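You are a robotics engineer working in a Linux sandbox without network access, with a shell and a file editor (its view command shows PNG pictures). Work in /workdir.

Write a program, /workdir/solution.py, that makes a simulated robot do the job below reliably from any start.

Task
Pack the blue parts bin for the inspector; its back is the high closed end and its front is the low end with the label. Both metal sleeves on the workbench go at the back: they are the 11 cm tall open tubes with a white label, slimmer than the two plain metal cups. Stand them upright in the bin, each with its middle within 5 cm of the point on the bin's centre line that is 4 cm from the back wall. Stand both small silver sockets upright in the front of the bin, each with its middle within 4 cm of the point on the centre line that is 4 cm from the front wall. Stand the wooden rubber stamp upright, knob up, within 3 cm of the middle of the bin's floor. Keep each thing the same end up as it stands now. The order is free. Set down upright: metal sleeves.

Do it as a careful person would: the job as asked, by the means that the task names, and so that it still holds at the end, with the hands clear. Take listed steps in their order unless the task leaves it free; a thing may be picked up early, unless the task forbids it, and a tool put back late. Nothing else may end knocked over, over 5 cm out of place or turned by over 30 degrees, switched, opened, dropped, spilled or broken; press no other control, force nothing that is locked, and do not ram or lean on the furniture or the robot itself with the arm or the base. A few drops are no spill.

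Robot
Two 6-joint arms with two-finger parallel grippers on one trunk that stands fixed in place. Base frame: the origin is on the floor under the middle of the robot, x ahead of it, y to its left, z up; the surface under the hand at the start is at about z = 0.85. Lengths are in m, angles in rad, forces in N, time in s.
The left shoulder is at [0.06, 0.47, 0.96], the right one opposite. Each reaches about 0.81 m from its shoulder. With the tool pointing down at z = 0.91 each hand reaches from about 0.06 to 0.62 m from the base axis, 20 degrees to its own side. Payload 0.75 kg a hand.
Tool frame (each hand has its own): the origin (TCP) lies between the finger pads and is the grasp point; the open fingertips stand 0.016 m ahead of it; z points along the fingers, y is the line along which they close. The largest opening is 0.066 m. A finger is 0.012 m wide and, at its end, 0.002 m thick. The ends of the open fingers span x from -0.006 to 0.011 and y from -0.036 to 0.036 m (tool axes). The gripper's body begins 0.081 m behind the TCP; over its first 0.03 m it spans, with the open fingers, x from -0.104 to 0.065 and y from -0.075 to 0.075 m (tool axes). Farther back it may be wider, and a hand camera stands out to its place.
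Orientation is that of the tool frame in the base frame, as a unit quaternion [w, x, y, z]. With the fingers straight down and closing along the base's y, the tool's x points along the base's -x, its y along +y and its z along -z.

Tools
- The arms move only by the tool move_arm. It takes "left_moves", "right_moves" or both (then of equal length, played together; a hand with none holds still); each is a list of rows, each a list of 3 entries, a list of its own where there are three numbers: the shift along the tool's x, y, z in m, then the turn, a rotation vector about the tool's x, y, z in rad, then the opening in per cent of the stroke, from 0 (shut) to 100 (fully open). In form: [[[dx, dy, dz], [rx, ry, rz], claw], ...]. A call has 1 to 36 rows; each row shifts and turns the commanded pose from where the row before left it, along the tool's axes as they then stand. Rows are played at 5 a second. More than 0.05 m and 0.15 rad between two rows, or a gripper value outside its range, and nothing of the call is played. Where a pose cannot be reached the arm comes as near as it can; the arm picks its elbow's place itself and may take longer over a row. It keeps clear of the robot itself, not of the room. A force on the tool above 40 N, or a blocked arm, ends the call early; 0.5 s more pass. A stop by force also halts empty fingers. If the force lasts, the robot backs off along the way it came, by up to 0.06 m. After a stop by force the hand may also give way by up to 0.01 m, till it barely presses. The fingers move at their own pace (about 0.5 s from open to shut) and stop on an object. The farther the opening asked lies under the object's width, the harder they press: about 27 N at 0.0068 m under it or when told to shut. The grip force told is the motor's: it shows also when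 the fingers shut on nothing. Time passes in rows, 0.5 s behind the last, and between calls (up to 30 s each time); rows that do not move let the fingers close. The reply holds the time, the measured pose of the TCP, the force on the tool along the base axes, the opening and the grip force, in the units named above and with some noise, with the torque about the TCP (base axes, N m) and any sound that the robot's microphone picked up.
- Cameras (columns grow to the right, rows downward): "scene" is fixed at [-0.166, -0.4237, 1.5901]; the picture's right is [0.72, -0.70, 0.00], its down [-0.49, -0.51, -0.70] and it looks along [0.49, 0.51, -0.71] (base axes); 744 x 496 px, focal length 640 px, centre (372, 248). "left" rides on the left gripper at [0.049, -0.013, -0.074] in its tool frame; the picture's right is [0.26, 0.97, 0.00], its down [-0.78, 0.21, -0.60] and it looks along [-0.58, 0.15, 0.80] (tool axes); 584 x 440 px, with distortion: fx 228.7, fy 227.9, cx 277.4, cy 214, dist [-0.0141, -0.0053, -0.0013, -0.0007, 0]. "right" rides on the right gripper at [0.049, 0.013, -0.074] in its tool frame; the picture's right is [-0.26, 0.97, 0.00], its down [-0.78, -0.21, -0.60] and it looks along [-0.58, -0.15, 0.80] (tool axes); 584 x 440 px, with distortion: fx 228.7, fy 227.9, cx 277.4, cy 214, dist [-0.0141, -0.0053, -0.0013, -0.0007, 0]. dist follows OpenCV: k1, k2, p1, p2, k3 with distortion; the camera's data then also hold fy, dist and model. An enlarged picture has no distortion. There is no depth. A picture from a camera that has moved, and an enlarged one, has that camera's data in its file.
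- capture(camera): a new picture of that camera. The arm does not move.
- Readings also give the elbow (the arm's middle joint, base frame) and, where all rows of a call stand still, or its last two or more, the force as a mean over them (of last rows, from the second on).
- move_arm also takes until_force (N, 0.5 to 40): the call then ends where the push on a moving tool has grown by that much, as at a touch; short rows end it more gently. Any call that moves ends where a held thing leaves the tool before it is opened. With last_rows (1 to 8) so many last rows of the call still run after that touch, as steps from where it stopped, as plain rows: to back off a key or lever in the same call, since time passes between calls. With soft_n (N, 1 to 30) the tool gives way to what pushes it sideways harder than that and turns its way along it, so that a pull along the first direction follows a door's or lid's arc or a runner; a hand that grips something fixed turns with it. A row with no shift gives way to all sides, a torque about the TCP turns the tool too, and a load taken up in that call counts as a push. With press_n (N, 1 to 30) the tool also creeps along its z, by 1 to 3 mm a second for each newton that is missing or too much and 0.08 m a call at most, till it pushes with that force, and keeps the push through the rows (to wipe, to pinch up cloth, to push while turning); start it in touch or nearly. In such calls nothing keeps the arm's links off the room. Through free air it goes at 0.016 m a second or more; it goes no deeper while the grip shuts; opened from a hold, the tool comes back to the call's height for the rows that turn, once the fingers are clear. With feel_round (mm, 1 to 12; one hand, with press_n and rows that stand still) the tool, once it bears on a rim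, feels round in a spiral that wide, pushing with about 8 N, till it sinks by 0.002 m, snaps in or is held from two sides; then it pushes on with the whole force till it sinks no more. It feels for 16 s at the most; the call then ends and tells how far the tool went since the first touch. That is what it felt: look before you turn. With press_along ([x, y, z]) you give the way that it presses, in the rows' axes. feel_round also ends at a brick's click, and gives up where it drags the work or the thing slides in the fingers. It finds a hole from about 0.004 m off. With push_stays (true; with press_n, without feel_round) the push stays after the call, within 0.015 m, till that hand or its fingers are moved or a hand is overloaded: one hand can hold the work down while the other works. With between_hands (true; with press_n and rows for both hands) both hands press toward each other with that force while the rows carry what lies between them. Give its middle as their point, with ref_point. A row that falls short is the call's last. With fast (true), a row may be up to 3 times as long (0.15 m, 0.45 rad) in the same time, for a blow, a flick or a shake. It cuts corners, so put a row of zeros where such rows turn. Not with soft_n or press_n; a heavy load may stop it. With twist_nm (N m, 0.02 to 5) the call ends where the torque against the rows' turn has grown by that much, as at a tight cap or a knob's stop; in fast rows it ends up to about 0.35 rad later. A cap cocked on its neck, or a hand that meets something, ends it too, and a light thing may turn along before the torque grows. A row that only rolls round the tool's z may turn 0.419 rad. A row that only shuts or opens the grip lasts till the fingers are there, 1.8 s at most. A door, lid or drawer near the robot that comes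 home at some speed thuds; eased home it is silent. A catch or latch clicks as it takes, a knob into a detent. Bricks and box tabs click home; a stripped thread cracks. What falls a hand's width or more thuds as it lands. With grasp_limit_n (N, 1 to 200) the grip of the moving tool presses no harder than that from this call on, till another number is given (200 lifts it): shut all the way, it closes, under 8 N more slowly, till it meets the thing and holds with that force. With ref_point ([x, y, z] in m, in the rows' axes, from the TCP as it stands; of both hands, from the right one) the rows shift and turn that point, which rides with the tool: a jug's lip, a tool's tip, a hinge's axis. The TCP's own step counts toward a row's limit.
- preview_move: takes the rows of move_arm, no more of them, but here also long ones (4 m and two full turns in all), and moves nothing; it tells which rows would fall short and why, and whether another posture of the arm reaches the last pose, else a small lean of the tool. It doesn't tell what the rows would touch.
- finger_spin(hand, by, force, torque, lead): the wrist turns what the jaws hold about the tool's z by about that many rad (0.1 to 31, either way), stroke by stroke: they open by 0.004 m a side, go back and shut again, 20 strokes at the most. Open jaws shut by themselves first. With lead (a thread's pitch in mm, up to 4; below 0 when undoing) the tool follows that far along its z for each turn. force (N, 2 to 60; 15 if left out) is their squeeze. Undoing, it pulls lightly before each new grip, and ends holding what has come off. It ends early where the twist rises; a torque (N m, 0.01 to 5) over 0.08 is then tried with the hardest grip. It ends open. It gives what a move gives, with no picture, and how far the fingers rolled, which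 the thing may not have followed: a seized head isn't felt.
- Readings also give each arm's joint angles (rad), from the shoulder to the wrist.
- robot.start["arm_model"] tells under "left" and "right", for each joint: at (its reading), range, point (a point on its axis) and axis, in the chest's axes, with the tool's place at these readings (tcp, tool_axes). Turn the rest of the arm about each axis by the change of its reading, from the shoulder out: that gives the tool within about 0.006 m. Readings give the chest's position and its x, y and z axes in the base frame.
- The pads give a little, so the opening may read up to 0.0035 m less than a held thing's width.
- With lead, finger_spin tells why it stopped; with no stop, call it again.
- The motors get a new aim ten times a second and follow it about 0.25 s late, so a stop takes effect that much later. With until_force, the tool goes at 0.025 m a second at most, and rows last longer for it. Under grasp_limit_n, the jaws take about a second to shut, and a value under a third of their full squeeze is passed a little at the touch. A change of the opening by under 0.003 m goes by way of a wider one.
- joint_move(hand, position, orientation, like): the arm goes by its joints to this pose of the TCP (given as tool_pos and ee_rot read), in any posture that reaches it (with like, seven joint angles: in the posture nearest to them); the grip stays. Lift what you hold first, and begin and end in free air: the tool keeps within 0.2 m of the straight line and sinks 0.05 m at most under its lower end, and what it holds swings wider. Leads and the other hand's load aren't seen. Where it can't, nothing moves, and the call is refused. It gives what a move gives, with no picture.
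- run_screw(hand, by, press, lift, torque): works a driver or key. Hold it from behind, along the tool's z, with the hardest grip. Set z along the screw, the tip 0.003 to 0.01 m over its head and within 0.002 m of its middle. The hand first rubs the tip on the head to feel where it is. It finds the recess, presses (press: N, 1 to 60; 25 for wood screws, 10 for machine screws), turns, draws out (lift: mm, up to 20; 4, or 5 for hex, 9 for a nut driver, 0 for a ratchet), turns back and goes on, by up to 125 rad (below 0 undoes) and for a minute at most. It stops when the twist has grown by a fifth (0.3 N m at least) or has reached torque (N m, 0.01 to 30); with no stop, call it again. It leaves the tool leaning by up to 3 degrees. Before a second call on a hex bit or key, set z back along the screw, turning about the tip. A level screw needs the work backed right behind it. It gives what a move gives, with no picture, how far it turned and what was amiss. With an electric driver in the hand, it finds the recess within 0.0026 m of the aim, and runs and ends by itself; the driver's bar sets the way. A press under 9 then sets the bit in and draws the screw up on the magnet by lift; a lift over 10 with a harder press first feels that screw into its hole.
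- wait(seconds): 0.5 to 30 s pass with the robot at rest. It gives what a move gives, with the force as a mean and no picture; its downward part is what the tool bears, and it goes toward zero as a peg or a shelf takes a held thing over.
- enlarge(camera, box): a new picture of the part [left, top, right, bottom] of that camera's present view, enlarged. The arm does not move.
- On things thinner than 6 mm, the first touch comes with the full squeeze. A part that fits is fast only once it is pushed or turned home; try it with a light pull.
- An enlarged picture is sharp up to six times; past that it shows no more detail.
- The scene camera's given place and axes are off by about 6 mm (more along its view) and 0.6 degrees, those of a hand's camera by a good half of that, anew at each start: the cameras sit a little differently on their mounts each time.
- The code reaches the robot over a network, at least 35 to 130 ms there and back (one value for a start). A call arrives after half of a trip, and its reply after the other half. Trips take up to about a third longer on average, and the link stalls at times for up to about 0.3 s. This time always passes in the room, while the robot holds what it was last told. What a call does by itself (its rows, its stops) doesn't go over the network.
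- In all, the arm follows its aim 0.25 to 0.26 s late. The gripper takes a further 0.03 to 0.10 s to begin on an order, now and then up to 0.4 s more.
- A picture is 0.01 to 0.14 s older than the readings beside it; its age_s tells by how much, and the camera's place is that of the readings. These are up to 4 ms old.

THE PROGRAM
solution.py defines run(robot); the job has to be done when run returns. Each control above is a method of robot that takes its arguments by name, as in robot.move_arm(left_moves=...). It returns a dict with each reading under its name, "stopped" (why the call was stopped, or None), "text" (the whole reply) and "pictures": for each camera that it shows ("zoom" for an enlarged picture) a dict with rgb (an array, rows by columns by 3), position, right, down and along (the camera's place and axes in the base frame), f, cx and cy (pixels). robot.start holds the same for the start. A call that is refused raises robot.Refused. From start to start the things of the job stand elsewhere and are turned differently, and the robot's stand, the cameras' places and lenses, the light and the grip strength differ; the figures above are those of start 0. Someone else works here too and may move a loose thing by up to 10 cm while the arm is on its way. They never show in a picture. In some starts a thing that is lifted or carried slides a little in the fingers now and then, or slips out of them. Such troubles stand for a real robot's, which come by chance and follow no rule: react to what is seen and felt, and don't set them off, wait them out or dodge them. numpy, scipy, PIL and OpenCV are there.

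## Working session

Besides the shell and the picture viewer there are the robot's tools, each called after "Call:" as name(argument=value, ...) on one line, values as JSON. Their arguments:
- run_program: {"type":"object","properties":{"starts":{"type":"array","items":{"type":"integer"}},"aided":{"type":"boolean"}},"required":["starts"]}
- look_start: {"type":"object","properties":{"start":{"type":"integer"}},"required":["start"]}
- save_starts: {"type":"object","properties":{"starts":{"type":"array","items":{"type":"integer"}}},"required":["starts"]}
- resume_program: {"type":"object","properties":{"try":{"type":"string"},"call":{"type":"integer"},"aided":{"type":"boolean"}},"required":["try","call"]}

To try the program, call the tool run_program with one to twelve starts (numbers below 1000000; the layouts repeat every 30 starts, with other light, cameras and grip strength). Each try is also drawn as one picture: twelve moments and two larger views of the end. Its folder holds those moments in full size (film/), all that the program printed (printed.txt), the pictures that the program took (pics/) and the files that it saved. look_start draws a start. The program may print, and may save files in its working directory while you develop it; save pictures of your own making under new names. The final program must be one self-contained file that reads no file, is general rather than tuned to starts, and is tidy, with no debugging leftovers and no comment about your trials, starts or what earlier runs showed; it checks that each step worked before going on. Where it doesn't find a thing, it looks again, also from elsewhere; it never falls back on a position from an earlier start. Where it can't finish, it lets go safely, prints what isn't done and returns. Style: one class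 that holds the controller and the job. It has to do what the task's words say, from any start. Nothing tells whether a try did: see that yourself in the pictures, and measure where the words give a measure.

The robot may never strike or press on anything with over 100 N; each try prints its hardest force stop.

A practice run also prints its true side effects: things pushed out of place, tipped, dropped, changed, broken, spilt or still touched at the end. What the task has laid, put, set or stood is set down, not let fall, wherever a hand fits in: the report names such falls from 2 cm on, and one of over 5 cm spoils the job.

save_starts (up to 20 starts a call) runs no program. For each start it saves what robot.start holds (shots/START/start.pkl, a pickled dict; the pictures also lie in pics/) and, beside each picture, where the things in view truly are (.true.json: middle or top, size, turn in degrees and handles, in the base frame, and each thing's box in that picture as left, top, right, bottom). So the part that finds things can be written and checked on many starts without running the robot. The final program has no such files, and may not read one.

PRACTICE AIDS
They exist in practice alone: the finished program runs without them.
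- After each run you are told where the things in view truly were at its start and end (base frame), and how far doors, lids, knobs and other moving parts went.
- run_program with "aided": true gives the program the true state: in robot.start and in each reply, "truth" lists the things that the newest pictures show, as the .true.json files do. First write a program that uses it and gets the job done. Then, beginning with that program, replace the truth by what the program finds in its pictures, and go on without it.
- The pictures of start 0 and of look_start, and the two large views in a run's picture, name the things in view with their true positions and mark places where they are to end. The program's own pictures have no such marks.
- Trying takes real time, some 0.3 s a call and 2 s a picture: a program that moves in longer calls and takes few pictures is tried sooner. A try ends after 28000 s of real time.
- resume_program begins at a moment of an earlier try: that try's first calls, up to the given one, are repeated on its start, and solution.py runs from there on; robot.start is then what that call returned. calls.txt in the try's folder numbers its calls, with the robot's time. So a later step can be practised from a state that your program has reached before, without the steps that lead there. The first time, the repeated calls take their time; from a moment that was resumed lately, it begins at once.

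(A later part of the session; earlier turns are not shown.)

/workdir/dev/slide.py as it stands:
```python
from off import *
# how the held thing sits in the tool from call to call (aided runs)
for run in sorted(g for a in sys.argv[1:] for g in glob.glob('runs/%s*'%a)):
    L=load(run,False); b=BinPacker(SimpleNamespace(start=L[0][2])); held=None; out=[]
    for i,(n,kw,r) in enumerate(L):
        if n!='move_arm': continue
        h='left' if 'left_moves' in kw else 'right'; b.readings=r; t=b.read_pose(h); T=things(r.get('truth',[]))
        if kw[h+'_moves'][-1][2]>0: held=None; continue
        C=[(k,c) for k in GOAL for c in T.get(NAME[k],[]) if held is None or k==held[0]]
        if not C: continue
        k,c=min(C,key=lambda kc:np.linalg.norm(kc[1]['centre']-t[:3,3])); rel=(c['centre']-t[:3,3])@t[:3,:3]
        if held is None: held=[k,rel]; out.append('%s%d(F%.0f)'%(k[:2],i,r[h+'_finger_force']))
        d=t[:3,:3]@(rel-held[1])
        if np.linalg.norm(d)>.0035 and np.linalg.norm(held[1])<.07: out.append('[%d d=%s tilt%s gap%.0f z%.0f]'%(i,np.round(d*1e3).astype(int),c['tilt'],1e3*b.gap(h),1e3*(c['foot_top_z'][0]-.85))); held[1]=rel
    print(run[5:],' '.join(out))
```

```bash
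cd /workdir; python dev/slide.py 013
```

```text
013_start2 so57(F32) so95(F33) [100 d=[-4  2  1] tilt0 gap17 z165] [101 d=[ 0 -3  2] tilt0 gap17 z169] st134(F33) st158(F33) [164 d=[0 3 1] tilt13 gap23 z167]
013_start3 so57(F24)
013_start4 so57(F33) [63 d=[10 -6  1] tilt1 gap15 z159] [69 d=[ 4 -1  1] tilt2 gap15 z161] [73 d=[-1  4  0] tilt1 gap15 z66] [79 d=[-2  4 -1] tilt1 gap15 z1] so101(F33) [106 d=[ 1 -3  1] tilt0 gap16 z165] [107 d=[ 0  5 -1] tilt0 gap16 z168] so140(F33) [145 d=[ 2 -3  1] tilt0 gap17 z164] [146 d=[-3  4 -1] tilt0 gap17 z169] st179(F33) [185 d=[-1 -4 -1] tilt0 gap24 z167] st221(F33) st248(F33) st276(F33) [282 d=[-13  12  -1] tilt3 gap24 z153] [296 d=[1 3 1] tilt0 gap24 z4]
013_start5 so57(F26) so95(F26) [104 d=[ 2 -3  1] tilt4 gap15 z133] st135(F26) st174(F26) st201(F26) [220 d=[-3 -2  1] tilt0 gap24 z4]
013_start6 so57(F30) so96(F30) st135(F30) [167 d=[-2 -3  3] tilt4 gap24 z155] [183 d=[-3  0  3] tilt0 gap24 z0] st206(F30) [212 d=[-1  3 -2] tilt1 gap24 z176]
013_start7 so58(F23) [64 d=[3 2 2] tilt9 gap16 z170] [70 d=[-2  2 -2] tilt4 gap16 z161] so102(F23) [108 d=[1 5 0] tilt12 gap16 z169] so142(F23) so200(F24) [216 d=[ 2 -3  0] tilt7 gap15 z12] st247(F23)
```

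```bash
cd /workdir && awk '/^\[(4[4-9]|5[0-9]|6[0-4]) /||/!!/' runs/013_start3/log.txt | grep -v accept| cut -c1-200; echo; awk '/^\[(12[3-9]|13[0-9]|1[4-9][0-9]|2[0-2][0-9]) /||/!!.*row/' runs/013_start6/log.txt | grep -v -e review -e accept | cut -c1-200
```

```text
[44 t71] survey 20 63 44 70 76 69 72 60 77 79 89 68 67 72 75 72 79 91 88 bin (415,-100,1)
[44 t71] PLAN socket right cost 13.5 pitch 5 to bin(-66,7) up 1
[46 t93]  review 0.64 stamp(293,120,889) err(0,-2,0) T0 | 0.72 socket(321,44,864) err(1,1,0) T0
[48 t96]  lower True 0.105 (0,0,1)(-1,0,0) [-3.3, -6.6, 1.9]
[49 t96]  review 0.69 stamp(294,119,889) err(1,-3,0) T0 | 0.76 socket(322,42,864) err(1,-0,0) T0
[51 t99]  lower True 0.058 (0,-1,-1)(0,1,1) [-12.2, -24.3, -3.8]
[52 t99]  review 0.62 stamp(293,120,889) err(1,-2,0) T0 | 0.66 socket(321,40,864) err(1,-2,0) T0
[56 t104]  lower True 0 (-1,0,1)(1,2,0)(1,0,1)(0,-1,-3) [-12.1, -25.2, -1.0]
[57 t106]  gap 0 -> 15.9 [-12.1, -25.2, -1.0] foot 0 tilt 0
[62 t112]  lift True (-2,-2,-15)(0,-2,-3)(0,0,-1)(0,1,1)(-1,-1,-2)
[64 t115]  in hand (-1,-0,-0) 0 deg socket(349,-89,1019) err(1,-1,0) T1
[64 t115]  bin True 0.69 [24] (-0,-1,-7)
[64 t115]  review 
[64 t115] ** no plan socket True
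[64 t115] ** put failed socket

[126 t193]  lower True 0.105 (0,-1,1)(2,3,2)(1,1,-4) [10.7, 17.7, 6.1]
[129 t196]  lower True 0.058 (-2,-1,3)(-1,0,0) [-11.2, -21.6, -3.4]
[134 t201]  lower True 0 (2,0,3)(1,0,-1)(-1,-1,1)(-1,-1,-2) [-11.2, -20.3, -0.2]
[135 t203]  gap 0 -> 24.1 [-11.2, -20.3, -0.2] foot 0 tilt 0
[140 t209]  lift True (-1,0,-12)(-1,-1,-11)(-1,0,-3)(-1,-1,1)(4,1,0)
[142 t212]  in hand (1,0,4) 2 deg stamp(421,-138,1048) err(-1,1,3) T1
[142 t212]  bin True 0.74 [80] (-1,-1,7)
[142 t212] replan stamp right cost 9.2 pitch 22 to bin(-8,11) up 1
[147 t219]  lower True 0.035 (0,0,-3)(-1,-1,0)(-2,-1,7)(0,1,6)(-1,1,3) [1.0, 1.3, 5.7]
[148 t219]  in hand (-5,-3,1) 7 deg stamp(415,-144,931) tilt6 err(1,-0,4) T2
  !! call 158 t 229.7 ['stops so far: 1, the hardest at 40 N', 'stopped in row 2 (right hand): the force on the tool passed its limit at 40 N (the readings are from after the stop); the commanded pose
[158 t230] **  lower False -0.002 (1,1,8)(1,2,9) [-6.1, -2.7, -0.9]
[160 t230]  in hand (0,0,0) 1 deg stamp(417,-141,899) err(1,0,3) T4
[160 t230] ** put failed stamp
[164 t236]  lift True (-3,-2,-16)(0,0,-4)(-2,-1,-1)(-2,-1,-2)
[166 t237]  in hand (-0,-0,-0) 2 deg stamp(413,-143,1057) err(-0,-1,4) T3
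[166 t237]  bin True 0.86 [78] (-0,-0,2)
[166 t237] replan stamp right cost 22.4 pitch 27 to (330,-420) up 1
[168 t241]  in hand (-1,-0,0) 5 deg stamp(331,-420,1050) err(-5,1,4) T4
[168 t241] replan stamp right cost 22.4 pitch 27 to (330,-420) up 1
[173 t250]  lower True 0.035 (0,-1,0)(-1,1,2)(0,1,2)(1,-1,0)(1,1,-1) [0.1, -1.0, 7.2]
[174 t250]  in hand (1,-1,-0) 1 deg stamp(332,-419,923) err(-3,1,4) T4
[183 t258]  lower True -0.002 (0,-1,1)(1,1,1)(3,1,3)(3,1,2)(2,1,2)(1,1,1)(1,1,5)(1,1,5)(1,0,3) [-2.8, 1.9, 29.5]
[184 t260] ** put failed stamp
[189 t266]  lift True (-1,1,-4)(-2,-1,-1)(0,-2,-2)(-1,-1,1)(-1,-1,0)
[193 t274] ** find_again True stamp(309,-430,889) err(-5,2,0) T0
[193 t274] PLAN stamp right cost 0.7 pitch 5 to bin(-8,0) up 1
[197 t278]  lower True 0.105 (0,1,3)(1,0,0) [-0.3, 1.4, 6.2]
[200 t281]  lower True 0.058 (0,0,1)(0,1,-1) [0.8, 0.2, 6.0]
[205 t286]  lower True 0 (1,0,0)(0,0,0)(0,0,0)(0,0,0) [1.2, 1.7, 6.6]
[206 t288]  gap 0 -> 24.2 [1.2, 1.7, 6.6] foot 0 tilt 0
[211 t294]  lift True (-1,0,-4)(-2,-1,-1)(0,-2,-1)(-1,0,2)(1,-1,0)
[213 t297]  in hand (1,0,3) 3 deg stamp(411,-157,1068) tilt3 err(-1,-0,3) T1
[213 t297]  bin True 0.89 [50] (0,0,-12)
[213 t297] replan stamp right cost 0.5 pitch 8 to bin(-8,0) up 1
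[218 t304]  lower True 0.035 (0,1,2)(0,2,-5)(1,0,-5)(0,-1,-4)(2,0,7) [2.5, 0.7, 5.7]
[219 t304]  in hand (0,1,0) 0 deg stamp(415,-154,935) err(-2,1,3) T2
[226 t311]  lower True -0.002 (0,0,2)(0,0,2)(0,0,2)(1,0,4)(1,0,4)(1,0,4)(1,0,4) [-9.5, -9.1, 12.9]
[228 t315]  gap 48 -> 47.9 [10.4, 9.5, 7.9] foot 4 tilt 0
```

```bash
cd /workdir && ls -la . src dev && wc -l src/*.py && cat dev/build.sh && cat src/a_head.py src/consts.py
```

```text
.:
total 36
drwxr-xr-x  8 agent agent 4096 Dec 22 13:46 .
drwxr-xr-x 22 root  root  4096 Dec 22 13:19 ..
drwxr-xr-x  3 agent agent 4096 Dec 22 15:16 dev
drwxr-xr-x  2 agent agent 4096 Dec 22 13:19 pics
drwxr-xr-x 48 agent agent 4096 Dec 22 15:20 runs
drwxr-xr-x 32 agent agent 4096 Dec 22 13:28 shots
-rw-r--r--  1 agent agent   70 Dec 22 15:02 solution.py
drwxr-xr-x  2 agent agent 4096 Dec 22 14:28 src
drwxr-xr-x  3 agent agent 4096 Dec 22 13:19 start0

dev:
total 2912
drwxr-xr-x 3 agent agent   4096 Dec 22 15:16 .
drwxr-xr-x 8 agent agent   4096 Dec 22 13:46 ..
-rw-r--r-- 1 agent agent   4454 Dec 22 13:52 X.pkl
drwxr-xr-x 2 agent agent   4096 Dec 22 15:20 __pycache__
-rw-r--r-- 1 agent agent 185426 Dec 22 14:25 a.jpg
-rw-r--r-- 1 agent agent  45855 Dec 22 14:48 a.png
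-rw-r--r-- 1 agent agent 239736 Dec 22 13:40 b.jpg
-rw-r--r-- 1 agent agent   3130 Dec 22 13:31 base.py
-rw-r--r-- 1 agent agent   5439 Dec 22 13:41 binfit.py
-rw-r--r-- 1 agent agent     95 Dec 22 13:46 build.sh
-rw-r--r-- 1 agent agent   1673 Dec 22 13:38 cam.py
-rw-r--r-- 1 agent agent   1549 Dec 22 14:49 ctl.py
-rw-r--r-- 1 agent agent   5396 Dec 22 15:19 harness.py
-rw-r--r-- 1 agent agent   3211 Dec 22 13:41 jfit.py
-rw-r--r-- 1 agent agent   1070 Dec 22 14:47 jl.py
-rw-r--r-- 1 agent agent    960 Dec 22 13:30 lay.py
-rw-r--r-- 1 agent agent 442274 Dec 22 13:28 m0.jpg
-rw-r--r-- 1 agent agent 493113 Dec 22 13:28 m1.jpg
-rw-r--r-- 1 agent agent 401443 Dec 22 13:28 m2.jpg
-rw-r--r-- 1 agent agent 457044 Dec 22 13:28 m3.jpg
-rw-r--r-- 1 agent agent 456213 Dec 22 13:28 m4.jpg
-rw-r--r-- 1 agent agent  69053 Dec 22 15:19 main.py
-rw-r--r-- 1 agent agent    593 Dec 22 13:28 mont.py
-rw-r--r-- 1 agent agent   1819 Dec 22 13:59 off.py
-rw-r--r-- 1 agent agent   1509 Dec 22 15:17 p1.py
-rw-r--r-- 1 agent agent   3054 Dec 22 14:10 phys.py
-rw-r--r-- 1 agent agent   1708 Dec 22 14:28 rec.py
-rw-r--r-- 1 agent agent   1087 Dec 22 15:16 slide.py
-rw-r--r-- 1 agent agent    834 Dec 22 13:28 summ.py
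-rw-r--r-- 1 agent agent    951 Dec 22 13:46 t1.py
-rw-r--r-- 1 agent agent   1208 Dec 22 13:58 t10.py
-rw-r--r-- 1 agent agent   1025 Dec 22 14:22 t11.py
-rw-r--r-- 1 agent agent   1438 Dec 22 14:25 t12.py
-rw-r--r-- 1 agent agent    963 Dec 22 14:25 t13.py
-rw-r--r-- 1 agent agent    748 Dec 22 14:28 t14.py
-rw-r--r-- 1 agent agent    736 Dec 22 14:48 t15.py
-rw-r--r-- 1 agent agent   1386 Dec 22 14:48 t16.py
-rw-r--r-- 1 agent agent    456 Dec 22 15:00 t17.py
-rw-r--r-- 1 agent agent    290 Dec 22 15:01 t18.py
-rw-r--r-- 1 agent agent   1044 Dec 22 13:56 t2.py
-rw-r--r-- 1 agent agent    551 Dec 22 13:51 t3.py
-rw-r--r-- 1 agent agent    156 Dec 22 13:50 t4.py
-rw-r--r-- 1 agent agent    896 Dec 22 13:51 t5.py
-rw-r--r-- 1 agent agent   3724 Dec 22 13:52 t6.py
-rw-r--r-- 1 agent agent   3728 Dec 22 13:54 t7.py
-rw-r--r-- 1 agent agent   1676 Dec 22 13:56 t8.py
-rw-r--r-- 1 agent agent    544 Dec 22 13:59 t9.py
-rw-r--r-- 1 agent agent    730 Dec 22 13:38 v1.py

src:
total 100
drwxr-xr-x 2 agent agent  4096 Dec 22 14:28 .
drwxr-xr-x 8 agent agent  4096 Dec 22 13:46 ..
-rw-r--r-- 1 agent agent  4308 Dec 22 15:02 a_head.py
-rw-r--r-- 1 agent agent  9076 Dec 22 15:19 b_motion.py
-rw-r--r-- 1 agent agent 16481 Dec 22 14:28 c_pictures.py
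-rw-r--r-- 1 agent agent  3182 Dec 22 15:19 consts.py
-rw-r--r-- 1 agent agent  9089 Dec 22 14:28 d_things.py
-rw-r--r-- 1 agent agent 11967 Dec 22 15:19 e_plan.py
-rw-r--r-- 1 agent agent  6528 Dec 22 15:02 f_look.py
-rw-r--r-- 1 agent agent  8388 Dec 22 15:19 g_job.py
-rw-r--r-- 1 agent agent    45 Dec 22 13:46 z_tail.py
  113 src/a_head.py
  175 src/b_motion.py
  281 src/c_pictures.py
   49 src/consts.py
  155 src/d_things.py
  219 src/e_plan.py
  128 src/f_look.py
  184 src/g_job.py
    4 src/z_tail.py
 1308 total
cd /workdir; cat src/[a-z]_*.py | sed -e '/^#CONSTANTS/{r src/consts.py' -e 'd}' > dev/main.py
"""Pack the blue parts bin: sleeves at the back, sockets in front, stamp in the middle.

Poses are 4 x 4 matrices in the base frame. The bin's own frame has its origin on the
bench under the bin's middle, x toward its back wall and z up.
"""
from itertools import product
from types import SimpleNamespace

import cv2
import numpy as np
from scipy.spatial.transform import Rotation

# The robot.
HANDS = ("left", "right")
SIDE = {"left": 1.0, "right": -1.0}
SHOULDER = {hand: np.array([0.06, 0.47 * SIDE[hand], 0.96]) for hand in HANDS}
UPPER_ARM, FOREARM, WRIST_TO_TCP = 0.3059, 0.3, 0.1997
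STROKE = 0.066
TOOL_DOWN = np.diag([-1.0, 1.0, -1.0, 1.0])
WRIST_TO_TOOL = np.array([[0, 0, 1, WRIST_TO_TCP], [0, 1, 0, 0], [-1, 0, 0, 0], [0, 0, 0, 1.0]])
DEAD_BAND = np.array([0.0016, 0.009, 0.004, 0.0016, 0.002, 0.002])  # the part made up for, rad

# What the calibration estimates, as parts of one vector, and how well it is known at first.
OFFSETS = {"left": slice(0, 6), "right": slice(6, 12)}
STAND = {"left": slice(12, 18), "right": slice(18, 24)}
MOUNT = {"left": slice(24, 30), "right": slice(30, 36), "scene": slice(36, 42)}
BIN = slice(42, 45)
FIRST_DOUBT = np.array([0.02, 0.007, 0.008, 0.04, 0.035, 0.05] * 2
                       + [0.004, 0.003, 0.002, 0.005, 0.005, 0.001] * 2
                       + [0.003, 0.003, 0.006, 0.005, 0.005, 0.005] * 2
                       + [0.005, 0.005, 0.01, 0.01, 0.01, 0.01] + [0.05, 0.05, 0.3])
VIEW_SLACK = np.array([0.0007] * 3 + [0.0025] * 3)

# The bench and the bin. Lengths and widths are halves.
BENCH = 0.85
BIN_HEIGHT, BIN_FRONT_HEIGHT, BIN_FLOOR = 0.123, 0.0645, 0.004
BIN_TOP, BIN_BOTTOM, BIN_INSIDE = (0.1175, 0.0742), (0.1143, 0.0716), (0.1088, 0.0665)
#CONSTANTS


def shift(x=0.0, y=0.0, z=0.0):
    """Pose that only shifts; arrays give a stack of poses."""
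    offset = np.stack(np.broadcast_arrays(x, y, z), -1)
    pose = np.tile(np.eye(4), offset.shape[:-1] + (1, 1))
    pose[..., :3, 3] = offset
    return pose


def turn(axis, angle):
    """Pose that only turns about "x", "y" or "z"; an array gives a stack of poses."""
    i, j = {"x": (1, 2), "y": (2, 0), "z": (0, 1)}[axis]
    pose = np.tile(np.eye(4), np.shape(angle) + (1, 1))
    pose[..., i, i] = pose[..., j, j] = np.cos(angle)
    pose[..., j, i] = np.sin(angle)
    pose[..., i, j] = -np.sin(angle)
    return pose


def nudge(six):
    """Pose from a shift and a rotation vector."""
    six = np.asarray(six, float)
    pose = shift(six[..., 0], six[..., 1], six[..., 2])
    pose[..., :3, :3] = Rotation.from_rotvec(six[..., 3:]).as_matrix()
    return pose


def step_between(first, second):
    """Shift and rotation vector from one pose to another, in the first one's axes."""
    change = np.linalg.inv(first) @ second
    return np.r_[change[:3, 3], Rotation.from_matrix(change[:3, :3]).as_rotvec()]


def carry_points(pose, points):
    """Points given in a pose's axes, in the outer frame."""
    return points @ np.swapaxes(pose[..., :3, :3], -1, -2) + pose[..., None, :3, 3]


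def unit(vectors):
    return vectors / (np.linalg.norm(vectors, axis=-1, keepdims=True) + 1e-12)


def sample(image, pixels):
    """Interpolated values of an image at a 2-D array of pixel positions; zero outside."""
    return cv2.remap(image, pixels.astype(np.float32), None, cv2.INTER_LINEAR)


def blueness(rgb):
    return (rgb[..., 2] - rgb[..., 0]) / (rgb[..., 2] + rgb[..., 0] + 20.0)


def is_wood(rgb):
    red, green, blue = np.moveaxis(rgb + 5.0, -1, 0)
    return (red > 1.13 * green) & (red < 1.9 * green) & (green > 1.2 * blue)


class BinPacker:
    """The controller and the job."""

    def __init__(self, robot):
        self.robot = robot
        self.readings = robot.start
        self.aim = {hand: self.read_pose(hand) for hand in HANDS}
        self.opening = {hand: 100.0 for hand in HANDS}
        self.lead = {hand: np.zeros(6) for hand in HANDS}
        self.last_way = {hand: np.zeros(6) for hand in HANDS}
        self.told_mount = {
            hand: np.linalg.inv(self.aim[hand]) @ self.told_pose(robot.start["pictures"][hand])
            for hand in HANDS}
        self.estimate = np.zeros(len(FIRST_DOUBT))
        self.doubt = np.diag(FIRST_DOUBT ** 2)
        self.shape = self.bin_shape()
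        self.things = []
        self.work_area = None
BENCH_AREA = ((0.16, 0.78), (-0.68, 0.68))  # what is searched, in x and y
BIN_MOUTH, BIN_LIP, BIN_POST = (0.113, 0.0705), 0.009, 0.009

# The gripper, in tool axes. A finger's sections: z, its x range, its y range beyond the gap.
FINGER = ((0.0165, (-0.003, 0.01), (-0.001, 0.003)),
          (-0.025, (-0.017, 0.018), (0.002, 0.021)),
          (-0.05, (-0.03, 0.028), (0.005, 0.027)),
          (-0.069, (-0.02, 0.02), (0.005, 0.027)))
# The corners of an open finger's silhouette in the hand camera.
FINGER_CORNERS = np.array([[-0.0158, 0.0364, -0.025], [-0.0014, 0.0325, 0.0162],
                           [0.0089, 0.0326, 0.0162], [0.0163, 0.0535, -0.025]])
PAD_X = 0.0037
# The body's parts: a half width along y, and a profile in x and z.
BODY = ((0.075, ((-0.038, -0.095), (-0.02, -0.069), (0.02, -0.069), (0.03, -0.095))),
        (0.022, ((-0.042, -0.085), (-0.043, -0.113), (-0.06, -0.113), (-0.106, -0.094),
                 (-0.118, -0.115), (-0.08, -0.14))),
        (0.026, ((0.044, -0.072), (0.056, -0.069), (0.066, -0.08), (0.064, -0.11))),
        (0.04, ((-0.045, -0.14), (-0.04, -0.24))),
        (0.04, ((0.035, -0.12), (0.04, -0.24))))

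# The things: radius and height. A thing's frame has its origin in its foot and z along it.
SIZE = {"socket": (0.009, 0.028), "sleeve": (0.0293, 0.11), "stamp": (0.015, 0.078),
        "cup": (0.036, 0.12), "housing": (0.055, 0.29)}
STAMP_BASE = (0.031, 0.0147, 0.0145)  # half length, half width, height
KNOB_HEIGHT = 0.062
COUNT = {"housing": 1, "sleeve": 2, "cup": 2, "stamp": 1, "socket": 2}
CONVINCING = {"housing": 0.37, "sleeve": 0.47, "cup": 0.35, "stamp": 0.38, "socket": 0.42}

# Where they are to stand: a point on the bin's centre line and the distance allowed from it.
GOAL = {"socket": (-0.0705, 0.04), "stamp": (0.0, 0.03), "sleeve": (0.0705, 0.05)}
SLOTS = {"socket": ((-0.075, -0.066, -0.056), np.arange(-4, 5) * 0.007),
         "stamp": ((-0.016, -0.008), (-0.011, 0, 0.011)), "sleeve": ((0.045,), (-0.034, 0.034))}

# Ways to hold them, the deepest first: a height on the thing, its z in the tool, and a cost.
HOLDS = {"socket": ((0.013, 0.008, 0), (0.015, 0.01, 4), (0.017, 0.0125, 14)),
         "stamp": ((KNOB_HEIGHT, -0.014, 0), (KNOB_HEIGHT, -0.005, 3), (KNOB_HEIGHT, 0.008, 14)),
         "sleeve": ((0.078, 0.005, 0), (0.086, 0.005, 1.5), (0.094, 0.006, 5))}
OPEN_GAP = {"socket": 0.033, "stamp": 0.048, "sleeve": STROKE}
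HEADINGS = np.radians(np.arange(0, 360, 15))
PITCHES = np.radians([-55, -45, -35, -27, -20, -14, -9, -4, 0, 5, 12, 22, 35, 45, 55])
CARRY = 0.165  # how high things are carried
REGRIP = 10.0  # the cost of setting a thing down on the way

# Stations from which a hand camera looks at a point: see BinPacker.viewpoint.
OVERVIEW = (((0.33, 0.33), (0.42, 0.95, -0.6, 0.0)), ((0.33, 0.38), (0.46, 0.95, 0.0, 0.0)),
            ((0.36, 0.22), (0.5, 0.85, 0.1, -0.7)), ((0.3, 0.12), (0.5, 0.75, 0.0, 0.0)))
ROUND_THE_BIN = ((0.55, 0.8, 0.25, -1.7), (0.56, 0.66, 0.0, -0.8), (0.55, 0.76, -0.35, 0.0),
                 (0.56, 0.7, 0.0, 1.9), (0.42, 0.95, 0.0, 1.0), (0.44, 0.95, 0.45, 0.0))
ROUND_A_SPOT = ((0.5, 0.75, 0.3, -0.6), (0.56, 0.62, 0.0, 0.0), (0.5, 0.75, -0.3, 0.6))
```

```bash
cd /workdir && cat src/b_motion.py
```

```text
    # ------------------------------------------------------------------ kinematics

    @staticmethod
    def forward(hand, joints):
        """Tool pose at these joint angles."""
        q = np.moveaxis(joints, -1, 0)
        return (shift(*SHOULDER[hand]) @ turn("z", q[0]) @ turn("y", q[1]) @ shift(UPPER_ARM)
                @ turn("y", q[2]) @ shift(FOREARM) @ turn("x", q[3]) @ turn("y", q[4])
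                @ turn("x", q[5]) @ WRIST_TO_TOOL)

    @staticmethod
    def wrist(hand, pose):
        """The wrist's place, from the shoulder."""
        return pose[..., :3, 3] - WRIST_TO_TCP * pose[..., :3, 2] - SHOULDER[hand]

    def stretch(self, hand, pose):
        return np.linalg.norm(self.wrist(hand, pose), axis=-1)

    def joints(self, hand, pose):
        """Joint angles for a tool pose, with the elbow up."""
        wrist = self.wrist(hand, pose)
        span = np.clip(np.linalg.norm(wrist, axis=-1), 0.02, UPPER_ARM + FOREARM - 1e-6)
        heading = np.arctan2(wrist[..., 1], wrist[..., 0])
        rise = np.arctan2(wrist[..., 2], np.hypot(wrist[..., 0], wrist[..., 1]))
        spare = UPPER_ARM ** 2 - FOREARM ** 2
        upper = rise + np.arccos((span ** 2 + spare) / (2 * UPPER_ARM * span))
        fore = rise - np.arccos((span ** 2 - spare) / (2 * FOREARM * span))
        rest = turn("y", fore) @ turn("z", -heading) @ pose @ np.linalg.inv(WRIST_TO_TOOL)
        return np.stack([heading, -upper, upper - fore,
                         np.arctan2(rest[..., 1, 0], -rest[..., 2, 0]),
                         np.arccos(np.clip(rest[..., 0, 0], -1, 1)),
                         np.arctan2(rest[..., 0, 1], rest[..., 0, 2])], -1)

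    def within_limits(self, hand, pose):
        """Whether the joints keep clear of their ends and of the straight wrist."""
        q = np.moveaxis(self.motors_for(hand, pose), -1, 0)
        return ((q[2] < 2.5) & (abs(q[3]) < 1.3) & (q[4] > 0.4) & (q[4] < 2.12)
                & (abs(q[5]) < 2.85))

    def read_pose(self, hand):
        """Tool pose as the motors tell it."""
        w, x, y, z = self.readings[f"{hand}_ee_rot"]
        pose = shift(*self.readings[f"{hand}_tool_pos"])
        pose[:3, :3] = Rotation.from_quat([x, y, z, w]).as_matrix()
        return pose

    @staticmethod
    def stand(hand, estimate):
        """How an arm as a whole sits off its told place."""
        return shift(*SHOULDER[hand]) @ nudge(estimate[STAND[hand]]) @ shift(*-SHOULDER[hand])

    def true_pose(self, hand, motors, estimate):
        """Where the tool truly is when the motors read these angles."""
        return self.stand(hand, estimate) @ self.forward(hand, motors + estimate[OFFSETS[hand]])

    def motors_for(self, hand, pose):
        """What the motors read when the tool truly is at this pose."""
        pose = np.linalg.inv(self.stand(hand, self.estimate)) @ pose
        return self.joints(hand, pose) - self.estimate[OFFSETS[hand]]

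    def motors(self, hand):
        return self.joints(hand, self.read_pose(hand))

    def tool_pose(self, hand):
        return self.true_pose(hand, self.motors(hand), self.estimate)

    def gap(self, hand):
        return self.readings[f"{hand}_finger_gap"]

    # ---------------------------------------------------------------------- motion

    def between(self, hand, first, last, parts):
        """Poses along a straight way; the wrist rolls the way round that its range allows."""
        tilt = np.cross(first[:3, 2], last[:3, 2])
        tilt = unit(tilt) * np.arctan2(np.linalg.norm(tilt), first[:3, 2] @ last[:3, 2])
        poses = np.tile(first, (len(parts), 1, 1))
        poses[:, :3, 3] += np.outer(parts, last[:3, 3] - first[:3, 3])
        poses[:, :3, :3] = Rotation.from_rotvec(np.outer(parts, tilt)).as_matrix() @ first[:3, :3]
        start, end = self.joints(hand, first)[5], self.joints(hand, last)[5]
        return poses @ turn("z", start + parts * (end - start) - self.joints(hand, poses)[:, 5])

    def play(self, hand, aims, speed, **options):
        """Send the arm through these commanded poses. True if it went all the way."""
        rows = []
        for aim in aims:
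            for count in range(1, 400):
                poses = self.between(hand, self.aim[hand], aim, np.linspace(0, 1, count + 1))
                steps = np.array([step_between(*pair) for pair in zip(poses, poses[1:])])
                length, angle = np.linalg.norm(steps.reshape(-1, 2, 3), axis=2).max(0)
                if length <= speed / 5 and angle <= min(0.14, 0.03 + 0.6 * speed):
                    break
            rows += [[step[:3].tolist(), step[3:].tolist(), self.opening[hand]] for step in steps]
            self.aim[hand] = aim
        for begin in range(0, len(rows), 36):
            self.readings = self.robot.move_arm(**{f"{hand}_moves": rows[begin:begin + 36]},
                                                **options)
            if self.readings["stopped"] or "out of reach" in self.readings["text"]:
                self.aim[hand] = self.read_pose(hand)
                self.lead[hand], self.last_way[hand] = np.zeros((2, 6))
                return False
        return True

    def travel(self, hand, *poses, speed=0.22, **options):
        """Go through these true poses, to within a centimetre or two."""
        way = np.vstack([self.motors(hand), self.motors_for(hand, np.array(poses))])
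        self.lead[hand], self.last_way[hand] = np.zeros(6), np.sign(way[-1] - way[-2])
        return self.play(hand, self.forward(hand, way[1:]), speed, **options)

    def creep(self, hand, pose, speed=0.03):
        """One slow step to a true pose nearby. True if it was not stopped.

        The command leads by what the last step missed, and by the friction of joints that reverse.
        """
        now, goal = self.motors(hand), self.motors_for(hand, pose)
        missed = self.joints(hand, self.aim[hand]) - self.lead[hand] - now
        way = np.where(abs(goal - now) > DEAD_BAND, np.sign(goal - now), self.last_way[hand])
        lead = self.lead[hand] + 0.7 * missed + (way - self.last_way[hand]) * DEAD_BAND
        self.lead[hand], self.last_way[hand] = np.clip(lead, -0.06, 0.06), way
        return self.play(hand, [self.forward(hand, goal + self.lead[hand])], speed)

    def relax(self, hand, lead):
        """Stop pressing: command the pose that the hand has got to, with a lead fit for free air."""
        self.lead[hand] = lead
        self.play(hand, [self.forward(hand, self.motors(hand) + lead)], 0.03)

    def set_gap(self, hand, gap):
        """Open or shut the fingers with the arm at rest."""
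        self.opening[hand] = float(np.clip(100 * gap / STROKE, 0, 100))
        self.play(hand, [self.aim[hand]] * 3, 0.05)

    def park(self, hand):
        """Lift the empty hand and take it out of the way of the other."""
        pose = shift(0.27, 0.5 * SIDE[hand], 1.14) @ TOOL_DOWN
        if np.linalg.norm((self.tool_pose(hand) - pose)[:3, 3]) > 0.05:
            self.rise(hand)
            self.opening[hand] = 100.0
            self.cruise(hand, pose)

    def make_ready(self, hand):
        """Park the other hand and raise this one."""
        self.park(HANDS[1 - HANDS.index(hand)])
        self.rise(hand)

    def cruise(self, hand, pose, speed=0.22):
        """Travel above the things, swerving back and up where a tall one is near the way."""
        start = self.tool_pose(hand)
        length, angle = np.linalg.norm(step_between(start, pose).reshape(2, 3), axis=1)
        parts = np.linspace(0, 1, 3 + int(max(length / 0.08, angle / 0.27)))[1:-1]
        way = self.eased(hand, self.between(hand, start, pose, parts))
        for _ in range(8):
            way[self.hand_room(way) < 0.02, :3, 3] += (-0.012, 0, 0.004)
        return self.travel(hand, *self.eased(hand, way), pose, speed=speed)

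    def rise(self, hand, height=1.06):
        """Take the hand up to where it clears the bin and the things."""
        pose = self.tool_pose(hand)
        if pose[2, 3] < height - 0.02:
            self.travel(hand, self.eased(hand, shift(z=height - pose[2, 3]) @ pose))

    def eased(self, hand, pose, pivot=(0.0, 0.0, 0.0), limit=0.58):
        """The pose leant outward, about a point of the tool, till the arm reaches it."""
        centre = carry_points(pose, np.asarray(pivot)[..., None, :])[..., 0, :]
        inward = SHOULDER[hand] + self.estimate[STAND[hand]][:3] - centre
        lever = self.wrist(hand, pose) + SHOULDER[hand] - centre
        far, long = np.linalg.norm(inward, axis=-1), np.linalg.norm(lever, axis=-1)
        now = np.arccos(np.clip((inward * lever).sum(-1) / (far * long), -1, 1))
        most = np.arccos(np.clip((far ** 2 + long ** 2 - limit ** 2) / (2 * far * long), -1, 1))
        lean = unit(np.cross(lever, inward)) * np.maximum(now - most, 0)[..., None]
        swing = Rotation.from_rotvec(lean.reshape(-1, 3)).as_matrix().reshape(lean.shape + (3,))
        eased = pose.copy()
        eased[..., :3, 3] -= centre
        eased[..., :3, :] = swing @ eased[..., :3, :]
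        eased[..., :3, 3] += centre
        return eased
```

```bash
cd /workdir && cat src/c_pictures.py
```

```text
    # -------------------------------------------------------------------- pictures

    @staticmethod
    def told_pose(picture):
        """A camera's pose as it comes with its picture."""
        left, _, right = np.linalg.svd(
            np.column_stack([picture["right"], picture["down"], picture["along"]]))
        pose = shift(*picture["position"])
        pose[:3, :3] = left @ right
        return pose

    def make_view(self, camera, picture):
        """A picture with all that is needed to relate its pixels to the room."""
        lens = np.array([[picture["f"], 0, picture["cx"] - 0.5],
                         [0, picture.get("fy", picture["f"]), picture["cy"] - 0.5], [0, 0, 1]])
        rgb = np.asarray(picture["rgb"], np.float32)
        straight = cv2.initUndistortRectifyMap(
            lens, np.asarray(picture.get("dist", np.zeros(5)), float), None, lens,
            rgb.shape[1::-1], cv2.CV_32FC1)
        rgb = cv2.remap(rgb, *straight, cv2.INTER_CUBIC, borderMode=cv2.BORDER_REPLICATE)
        view = SimpleNamespace(camera=camera, rgb=rgb.clip(0, 255), focal=np.diag(lens)[:2],
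                               centre=lens[:2, 2], told=self.told_pose(picture), slack=np.zeros(6),
                               edges=None)
        if camera in HANDS:
            view.joints = self.joints(camera, view.told @ np.linalg.inv(self.told_mount[camera]))
        view.pose = self.camera_pose(view, self.estimate)
        view.free = np.ones(view.rgb.shape[:2], np.float32)
        if camera in HANDS:
            for side in (-1, 1):
                outline = self.project(view, self.finger_outline(self.gap(camera)) * [1, side, 1],
                                       self.told_mount[camera] @ nudge(self.estimate[MOUNT[camera]]))
                for part in (outline[:8], outline[4:]):
                    cv2.fillConvexPoly(view.free, cv2.convexHull(part.round().astype(np.int32)), 0)
        return view

    @staticmethod
    def finger_outline(gap):
        """Corners of the cross-sections of the finger at +y, from its tip back."""
        return np.array([[x, gap / 2 + y, z] for z, xs, ys in FINGER for x in xs for y in ys])

    def look(self, camera, box=None):
        """Take a picture, or an enlarged part of one."""
        if box is None:
            return self.make_view(camera, self.robot.capture(camera=camera)["pictures"][camera])
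        reply = self.robot.enlarge(camera=camera, box=[int(edge) for edge in box])
        return self.make_view(camera, reply["pictures"]["zoom"])

    def camera_pose(self, view, estimate):
        """Where a view's camera truly was, going by a calibration."""
        pose = view.told
        if view.camera in HANDS:
            pose = self.true_pose(view.camera, view.joints, estimate) @ self.told_mount[view.camera]
        return pose @ nudge(estimate[MOUNT[view.camera]])

    @staticmethod
    def project(view, points, pose=None):
        """Pixel positions of points; those behind the camera land outside the picture."""
        pose = view.pose if pose is None else pose
        local = (points - pose[:3, 3]) @ pose[:3, :3]
        flat = local[..., :2] / np.maximum(local[..., 2:], 1e-4)
        return np.clip(flat, -20, 20) * view.focal + view.centre

    def viewpoint(self, hand, target, span, rise, swing, roll):
        """Tool pose that has a point well in the hand camera's view.

        The wrist lies `span` from the shoulder, `rise` above level and `swing` to the side
        of the line to the point; `roll` is the last joint's angle.
        """
        away = target - SHOULDER[hand]
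        heading = np.arctan2(away[1], away[0]) + swing * SIDE[hand]
        wrist = (shift(*SHOULDER[hand]) @ turn("z", heading) @ turn("y", -rise) @ shift(span))[:3, 3]
        frame = shift(*wrist) @ TOOL_DOWN
        sight = np.array([0.049 - 0.2 * (np.linalg.norm(target - wrist) - 0.125), 0,
                          np.linalg.norm(target - wrist)])
        for _ in range(6):
            frame = frame @ turn("z", roll - self.joints(hand, frame @ shift(z=WRIST_TO_TCP))[5])
            wanted = unit((target - wrist) @ frame[:3, :3])
            frame = frame @ nudge(np.r_[0, 0, 0, np.cross(unit(sight), wanted)])
        return frame @ shift(z=WRIST_TO_TCP)

    # --------------------------------------------------------- the bin, calibration

    def match_fingers(self, view, brightness, mount, reach):
        """Points on the open fingers' edges, where they are found, and the edges' normals."""
        parts = np.linspace(0.2, 0.8, 8)[:, None, None]
        corners = np.array([FINGER_CORNERS, (FINGER_CORNERS * [1, -1, 1])[::-1]])
        first, last = corners[:, :-1].reshape(-1, 3), corners[:, 1:].reshape(-1, 3)
        points, ahead = [(first + (parts + lead) * (last - first)).reshape(-1, 3) for lead in (0, 0.1)]
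        pixels = self.project(view, points, mount)
        normals = unit((self.project(view, ahead, mount) - pixels)[:, ::-1] * [1, -1])
        steps = np.arange(-reach - 1, reach + 1.01, 0.125)
        line = sample(brightness, pixels[:, None] + steps[:, None] * normals[:, None])
        best = (line[:, 16:] - line[:, :-16]).argmax(1) + 8
        return points, pixels + steps[best, None] * normals, normals

    def calibrate_mount(self, hand, views):
        """Fit a hand camera's mount to the fingers, which stay dark in all of its views."""
        views = [view for view in views if view.camera == hand]
        brightness = np.percentile([view.rgb.mean(2) for view in views], 75, axis=0).astype(np.float32)
        part = MOUNT[hand]
        certainty = np.diag(FIRST_DOUBT[part] ** -2.0)
        for reach in (30, 20, 10, 5, 3, 3):
            mounts = self.told_mount[hand] @ nudge(self.estimate[part] + 1e-6 * np.eye(7, 6, -1))
            points, found, normals = self.match_fingers(views[0], brightness, mounts[0], reach)
            miss, *moved = [((self.project(views[0], points, mount) - found) * normals).sum(1)
                            for mount in mounts]
            slope = (np.array(moved) - miss) / 1e-6
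            trust = 0.08 / ((reach / 6) ** 2 + miss ** 2)
            self.doubt[part, part] = np.linalg.inv((slope * trust) @ slope.T + certainty)
            self.estimate[part] -= self.doubt[part, part] @ (
                (slope * trust) @ miss + certainty @ self.estimate[part])

    @staticmethod
    def bin_frame(place):
        return shift(place[..., 0], place[..., 1], BENCH) @ turn("z", place[..., 2])

    @property
    def bin_pose(self):
        return self.bin_frame(self.estimate[BIN])

    @staticmethod
    def bin_shape():
        """The bin's outer faces, and points with directions along its edges."""
        def ring(half, z, front_radius=0.0095, back_radius=0.004):
            radius = np.repeat([front_radius, back_radius, back_radius, front_radius], 4)[:, None]
            angles = np.radians([start + part for start in (180, 270, 0, 90)
                                 for part in (0, 30, 60, 90)])
            corners = np.repeat([[-1, -1], [1, -1], [1, 1], [-1, 1]], 4, 0) * np.subtract(half, radius)
            return np.c_[corners + radius * np.c_[np.cos(angles), np.sin(angles)], np.full(16, z)]

        top, foot = ring(BIN_TOP, BIN_HEIGHT), ring(BIN_BOTTOM, 0.001)
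        floor = ring(BIN_INSIDE, BIN_FLOOR + 0.002, 0.015, 0.015)
        low = foot + (top - foot) * BIN_FRONT_HEIGHT / BIN_HEIGHT
        label = np.array([[-BIN_TOP[0], y, z] for y, z in
                          ((0.06, 0.062), (-0.06, 0.062), (-0.06, 0.026), (0.06, 0.026))])
        faces = [[foot[i], foot[i + 1], top[i + 1], top[i]] for i in range(15)]
        faces += [[foot[i], foot[i + 1], foot[14 - i], foot[15 - i]] for i in range(7)]
        faces += [[foot[15], foot[0], low[0], low[15]], [low[15], low[0], label[1], label[0]], label]
        lines = [(level[i], level[i + 1]) for level in (top, foot) for i in (3, 7, 11)]
        lines += [(low[15], low[0]), *zip(foot, top)]
        outer = len(lines)
        lines += [(floor[i], floor[(i + 1) % 16]) for i in (3, 7, 11, 15)]
        points, along, on_floor = [], [], []
        for number, (first, last) in enumerate(lines):
            count = int(np.linalg.norm(last - first) / (0.006 if number < outer else 0.01))
            points += list(np.linspace(first, last, 2 * count + 1)[1::2])
            along += [unit(last - first)] * count
            on_floor += [number >= outer] * count
        return SimpleNamespace(faces=np.array(faces), points=np.array(points),
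                               along=np.array(along), on_floor=np.array(on_floor))

    def bin_outline(self, view, frame):
        """Edge points of the bin that a view shows: numbers, pixels and outward normals."""
        shape = self.shape
        eye = (view.pose[:3, 3] - frame[:3, 3]) @ frame[:3, :3]
        rays = unit(shape.points - eye)
        aside = unit(np.cross(rays, shape.along))
        corners = shape.faces - eye
        fences = np.cross(corners, np.roll(corners, -1, 1))
        fences *= np.sign((fences[:, 0] * corners[:, 2]).sum(1))[:, None, None]
        one, other = [((fences @ (rays + way * aside).T) > 0).all(1).any(0) for way in (1e-5, -1e-5)]
        outward = np.where(one[:, None], -aside, aside)
        outward[shape.on_floor] = np.cross(shape.along[shape.on_floor], [0, 0, 1])
        at_rim = shape.points + rays * ((BIN_HEIGHT - shape.points[:, 2]) / rays[:, 2])[:, None]
        seen = (one != other) | (shape.on_floor & (abs(at_rim[:, :2]) < [0.1, 0.06]).all(1))
        numbers = np.flatnonzero(seen)
        pixels, ahead, beside = [self.project(view, carry_points(frame, (shape.points + step)[seen]))
                                 for step in (0, 1e-4 * shape.along, 1e-4 * outward)]
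        normals = unit(1e4 * (ahead - pixels)[:, ::-1] * [1, -1])
        normals *= np.sign((normals * (beside - pixels)).sum(1))[:, None]
        inside = ((pixels > 2) & (pixels < np.subtract(view.free.shape[::-1], 3))).all(1)
        return numbers[inside], pixels[inside], normals[inside]

    def match_bin(self, view, reach):
        """Find the bin's edges within `reach` pixels of where they are expected."""
        numbers, pixels, normals = self.bin_outline(view, self.bin_pose)
        view.expected = 0
        if len(numbers) == 0:
            return numbers, pixels, normals
        on_floor = self.shape.on_floor[numbers]
        view.expected = int(((sample(view.free, pixels[None])[0] > 0.99) & ~on_floor).sum())
        steps = np.arange(-reach - 3, reach + 3.01, 0.5)
        line = pixels[:, None] + steps[:, None] * normals[:, None]
        across = normals[:, None, ::-1] * [1, -1]
        colour = sum(sample(view.rgb, line + k * across) for k in (-1.2, 0, 1.2)) / 3
        free, blue = sample(view.free, line) > 0.99, blueness(colour)
        contrast = np.linalg.norm(colour[:, 7:-5] - colour[:, 5:-7], axis=2)
        contrast[on_floor] = (colour[on_floor, 4:-8] - colour[on_floor, 8:-4]).sum(2)
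        fitting = ((blue[:, :-12] > np.maximum(blue[:, 12:] + 0.13, 0.1)) & (blue[:, 12:] < 0.15)
                   & (blue[:, 4:-8] - blue[:, 8:-4] > 0.05))
        fitting[on_floor] = (blue[on_floor, 12:] > 0.25) & (blue[on_floor, :-12] > 0.15) & (reach < 10)
        steps = steps[6:-6]
        merit = contrast * (fitting & free[:, :-12] & free[:, 12:]) * np.exp(-0.25 * (steps / reach) ** 2)
        row, best = np.arange(len(merit)), merit[:, 1:-1].argmax(1) + 1
        before, peak, after = [contrast[row, best + k] for k in (-1, 0, 1)]
        fine = np.clip(0.5 * (before - after) / np.minimum(before - 2 * peak + after, -1e-6), -1, 1)
        found = pixels + (steps[best] + 0.5 * fine)[:, None] * normals
        good = merit[row, best] > 8
        return numbers[good], found[good], normals[good]

    def calibrate(self, views, reaches):
        """Fit joint offsets, camera mounts and the bin's place to the bin's edges.

        Each view's camera may also lie a little off the common model (its slack).
        """
        prior, certainty = self.estimate.copy(), np.linalg.inv(self.doubt)
        stiffness = np.diag(VIEW_SLACK ** -2.0)
        for reach in reaches:
            matches = [self.match_bin(view, reach) for view in views]
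            for _ in range(2):
                total, pull = certainty.copy(), certainty @ (prior - self.estimate)
                terms = []
                for view, match in zip(views, matches):
                    weight, push = self.edge_forces(view, *match, reach)
                    effect = self.effect_on_view(view)
                    give = np.linalg.inv(weight + stiffness)
                    total += effect.T @ stiffness @ give @ weight @ effect
                    pull += effect.T @ stiffness @ give @ (push + weight @ view.slack)
                    terms.append((give @ (push + weight @ view.slack), give @ weight @ effect))
                change = np.linalg.solve(total, pull)
                self.estimate = self.estimate + change
                for view, (alone, shared) in zip(views, terms):
                    view.slack = alone - shared @ change
                    view.pose = self.camera_pose(view, self.estimate) @ nudge(view.slack)
        self.doubt = np.linalg.inv(total)

    def edge_forces(self, view, numbers, found, normals, reach):
        """Normal equations for the move of a camera that lays the bin on its found edges."""
        points = carry_points(self.bin_pose, self.shape.points[numbers])
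        poses = [view.pose, *(view.pose @ nudge(1e-6 * np.eye(6)))]
        miss, *moved = [((self.project(view, points, pose) - found) * normals).sum(1) for pose in poses]
        slope = (np.array(moved) - miss) / 1e-6
        allowed = 0.6 + 0.001 * view.focal[0] / np.linalg.norm(points - view.pose[:3, 3], axis=1)
        view.matched = int(((abs(miss) < allowed) & ~self.shape.on_floor[numbers]).sum())
        trust = 0.15 / ((reach / 6) ** 2 + miss ** 2)
        return (slope * trust) @ slope.T, -(slope * trust) @ miss

    def effect_on_view(self, view):
        """How each estimated number moves a camera against the bin."""
        def relative(estimate):
            return np.linalg.inv(self.bin_frame(estimate[BIN])) @ self.camera_pose(view, estimate)

        effect, now = np.zeros((6, len(self.estimate))), relative(self.estimate)
        steps = 1e-6 * np.eye(len(self.estimate))
        parts = [part[view.camera] for part in (OFFSETS, STAND, MOUNT) if view.camera in part]
        for i in np.r_[(*parts, BIN)]:
            effect[:, i] = step_between(now, relative(self.estimate + steps[i])) / 1e-6
        return effect

    def bin_overlap(self, views, places):
        """For each place of the bin, how well its faces cover the blue of the views."""
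        frames, total = self.bin_frame(places), np.zeros(len(places))
        faces = self.shape.faces[[3, 7, 11, 18, 22]]
        for view in views:
            shrink = 4
            votes = np.where(blueness(view.rgb) > 0.2, 1.0, -1.0) * view.free
            if view.camera == "scene":
                votes[(votes < 0) & (view.rgb.max(2) < 70)] = -0.3
            votes = cv2.resize(votes, None, fx=1 / shrink, fy=1 / shrink, interpolation=cv2.INTER_AREA)
            pixels = self.project(view, carry_points(frames, faces.reshape(-1, 3)))
            pixels = (((pixels + 0.5) / shrink - 0.5) * 16).astype(np.int32).reshape(len(places), -1, 4, 2)
            distance = np.linalg.norm(frames[:, :3, 3].mean(0) - view.pose[:3, 3])
            area = (shrink * distance / view.focal[0]) ** 2
            for i, polygons in enumerate(pixels):
                cover = np.zeros(votes.shape, np.uint8)
                for polygon in polygons:
                    cv2.fillConvexPoly(cover, polygon, 1, shift=4)
                total[i] += votes[cover > 0].sum() * area
        return total / len(views)

    def search_bin(self, views):
        """The bin's rough place: x, y and heading."""
        places = np.array(list(product(np.arange(0.2, 0.61, 0.04), np.arange(-0.48, 0.49, 0.04),
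                                       np.radians(np.arange(0, 180, 30)))))
        best = places[self.bin_overlap(views, places).argmax()]
        for step, turns in ((0.015, np.arange(0, 360, 10)), (0.005, np.r_[-9:10:3, 171:190:3])):
            span = step * np.arange(-2, 3)
            places = best + np.array(list(product(span, span, np.radians(turns))))
            best = places[self.bin_overlap(views, places).argmax()]
        return best
```

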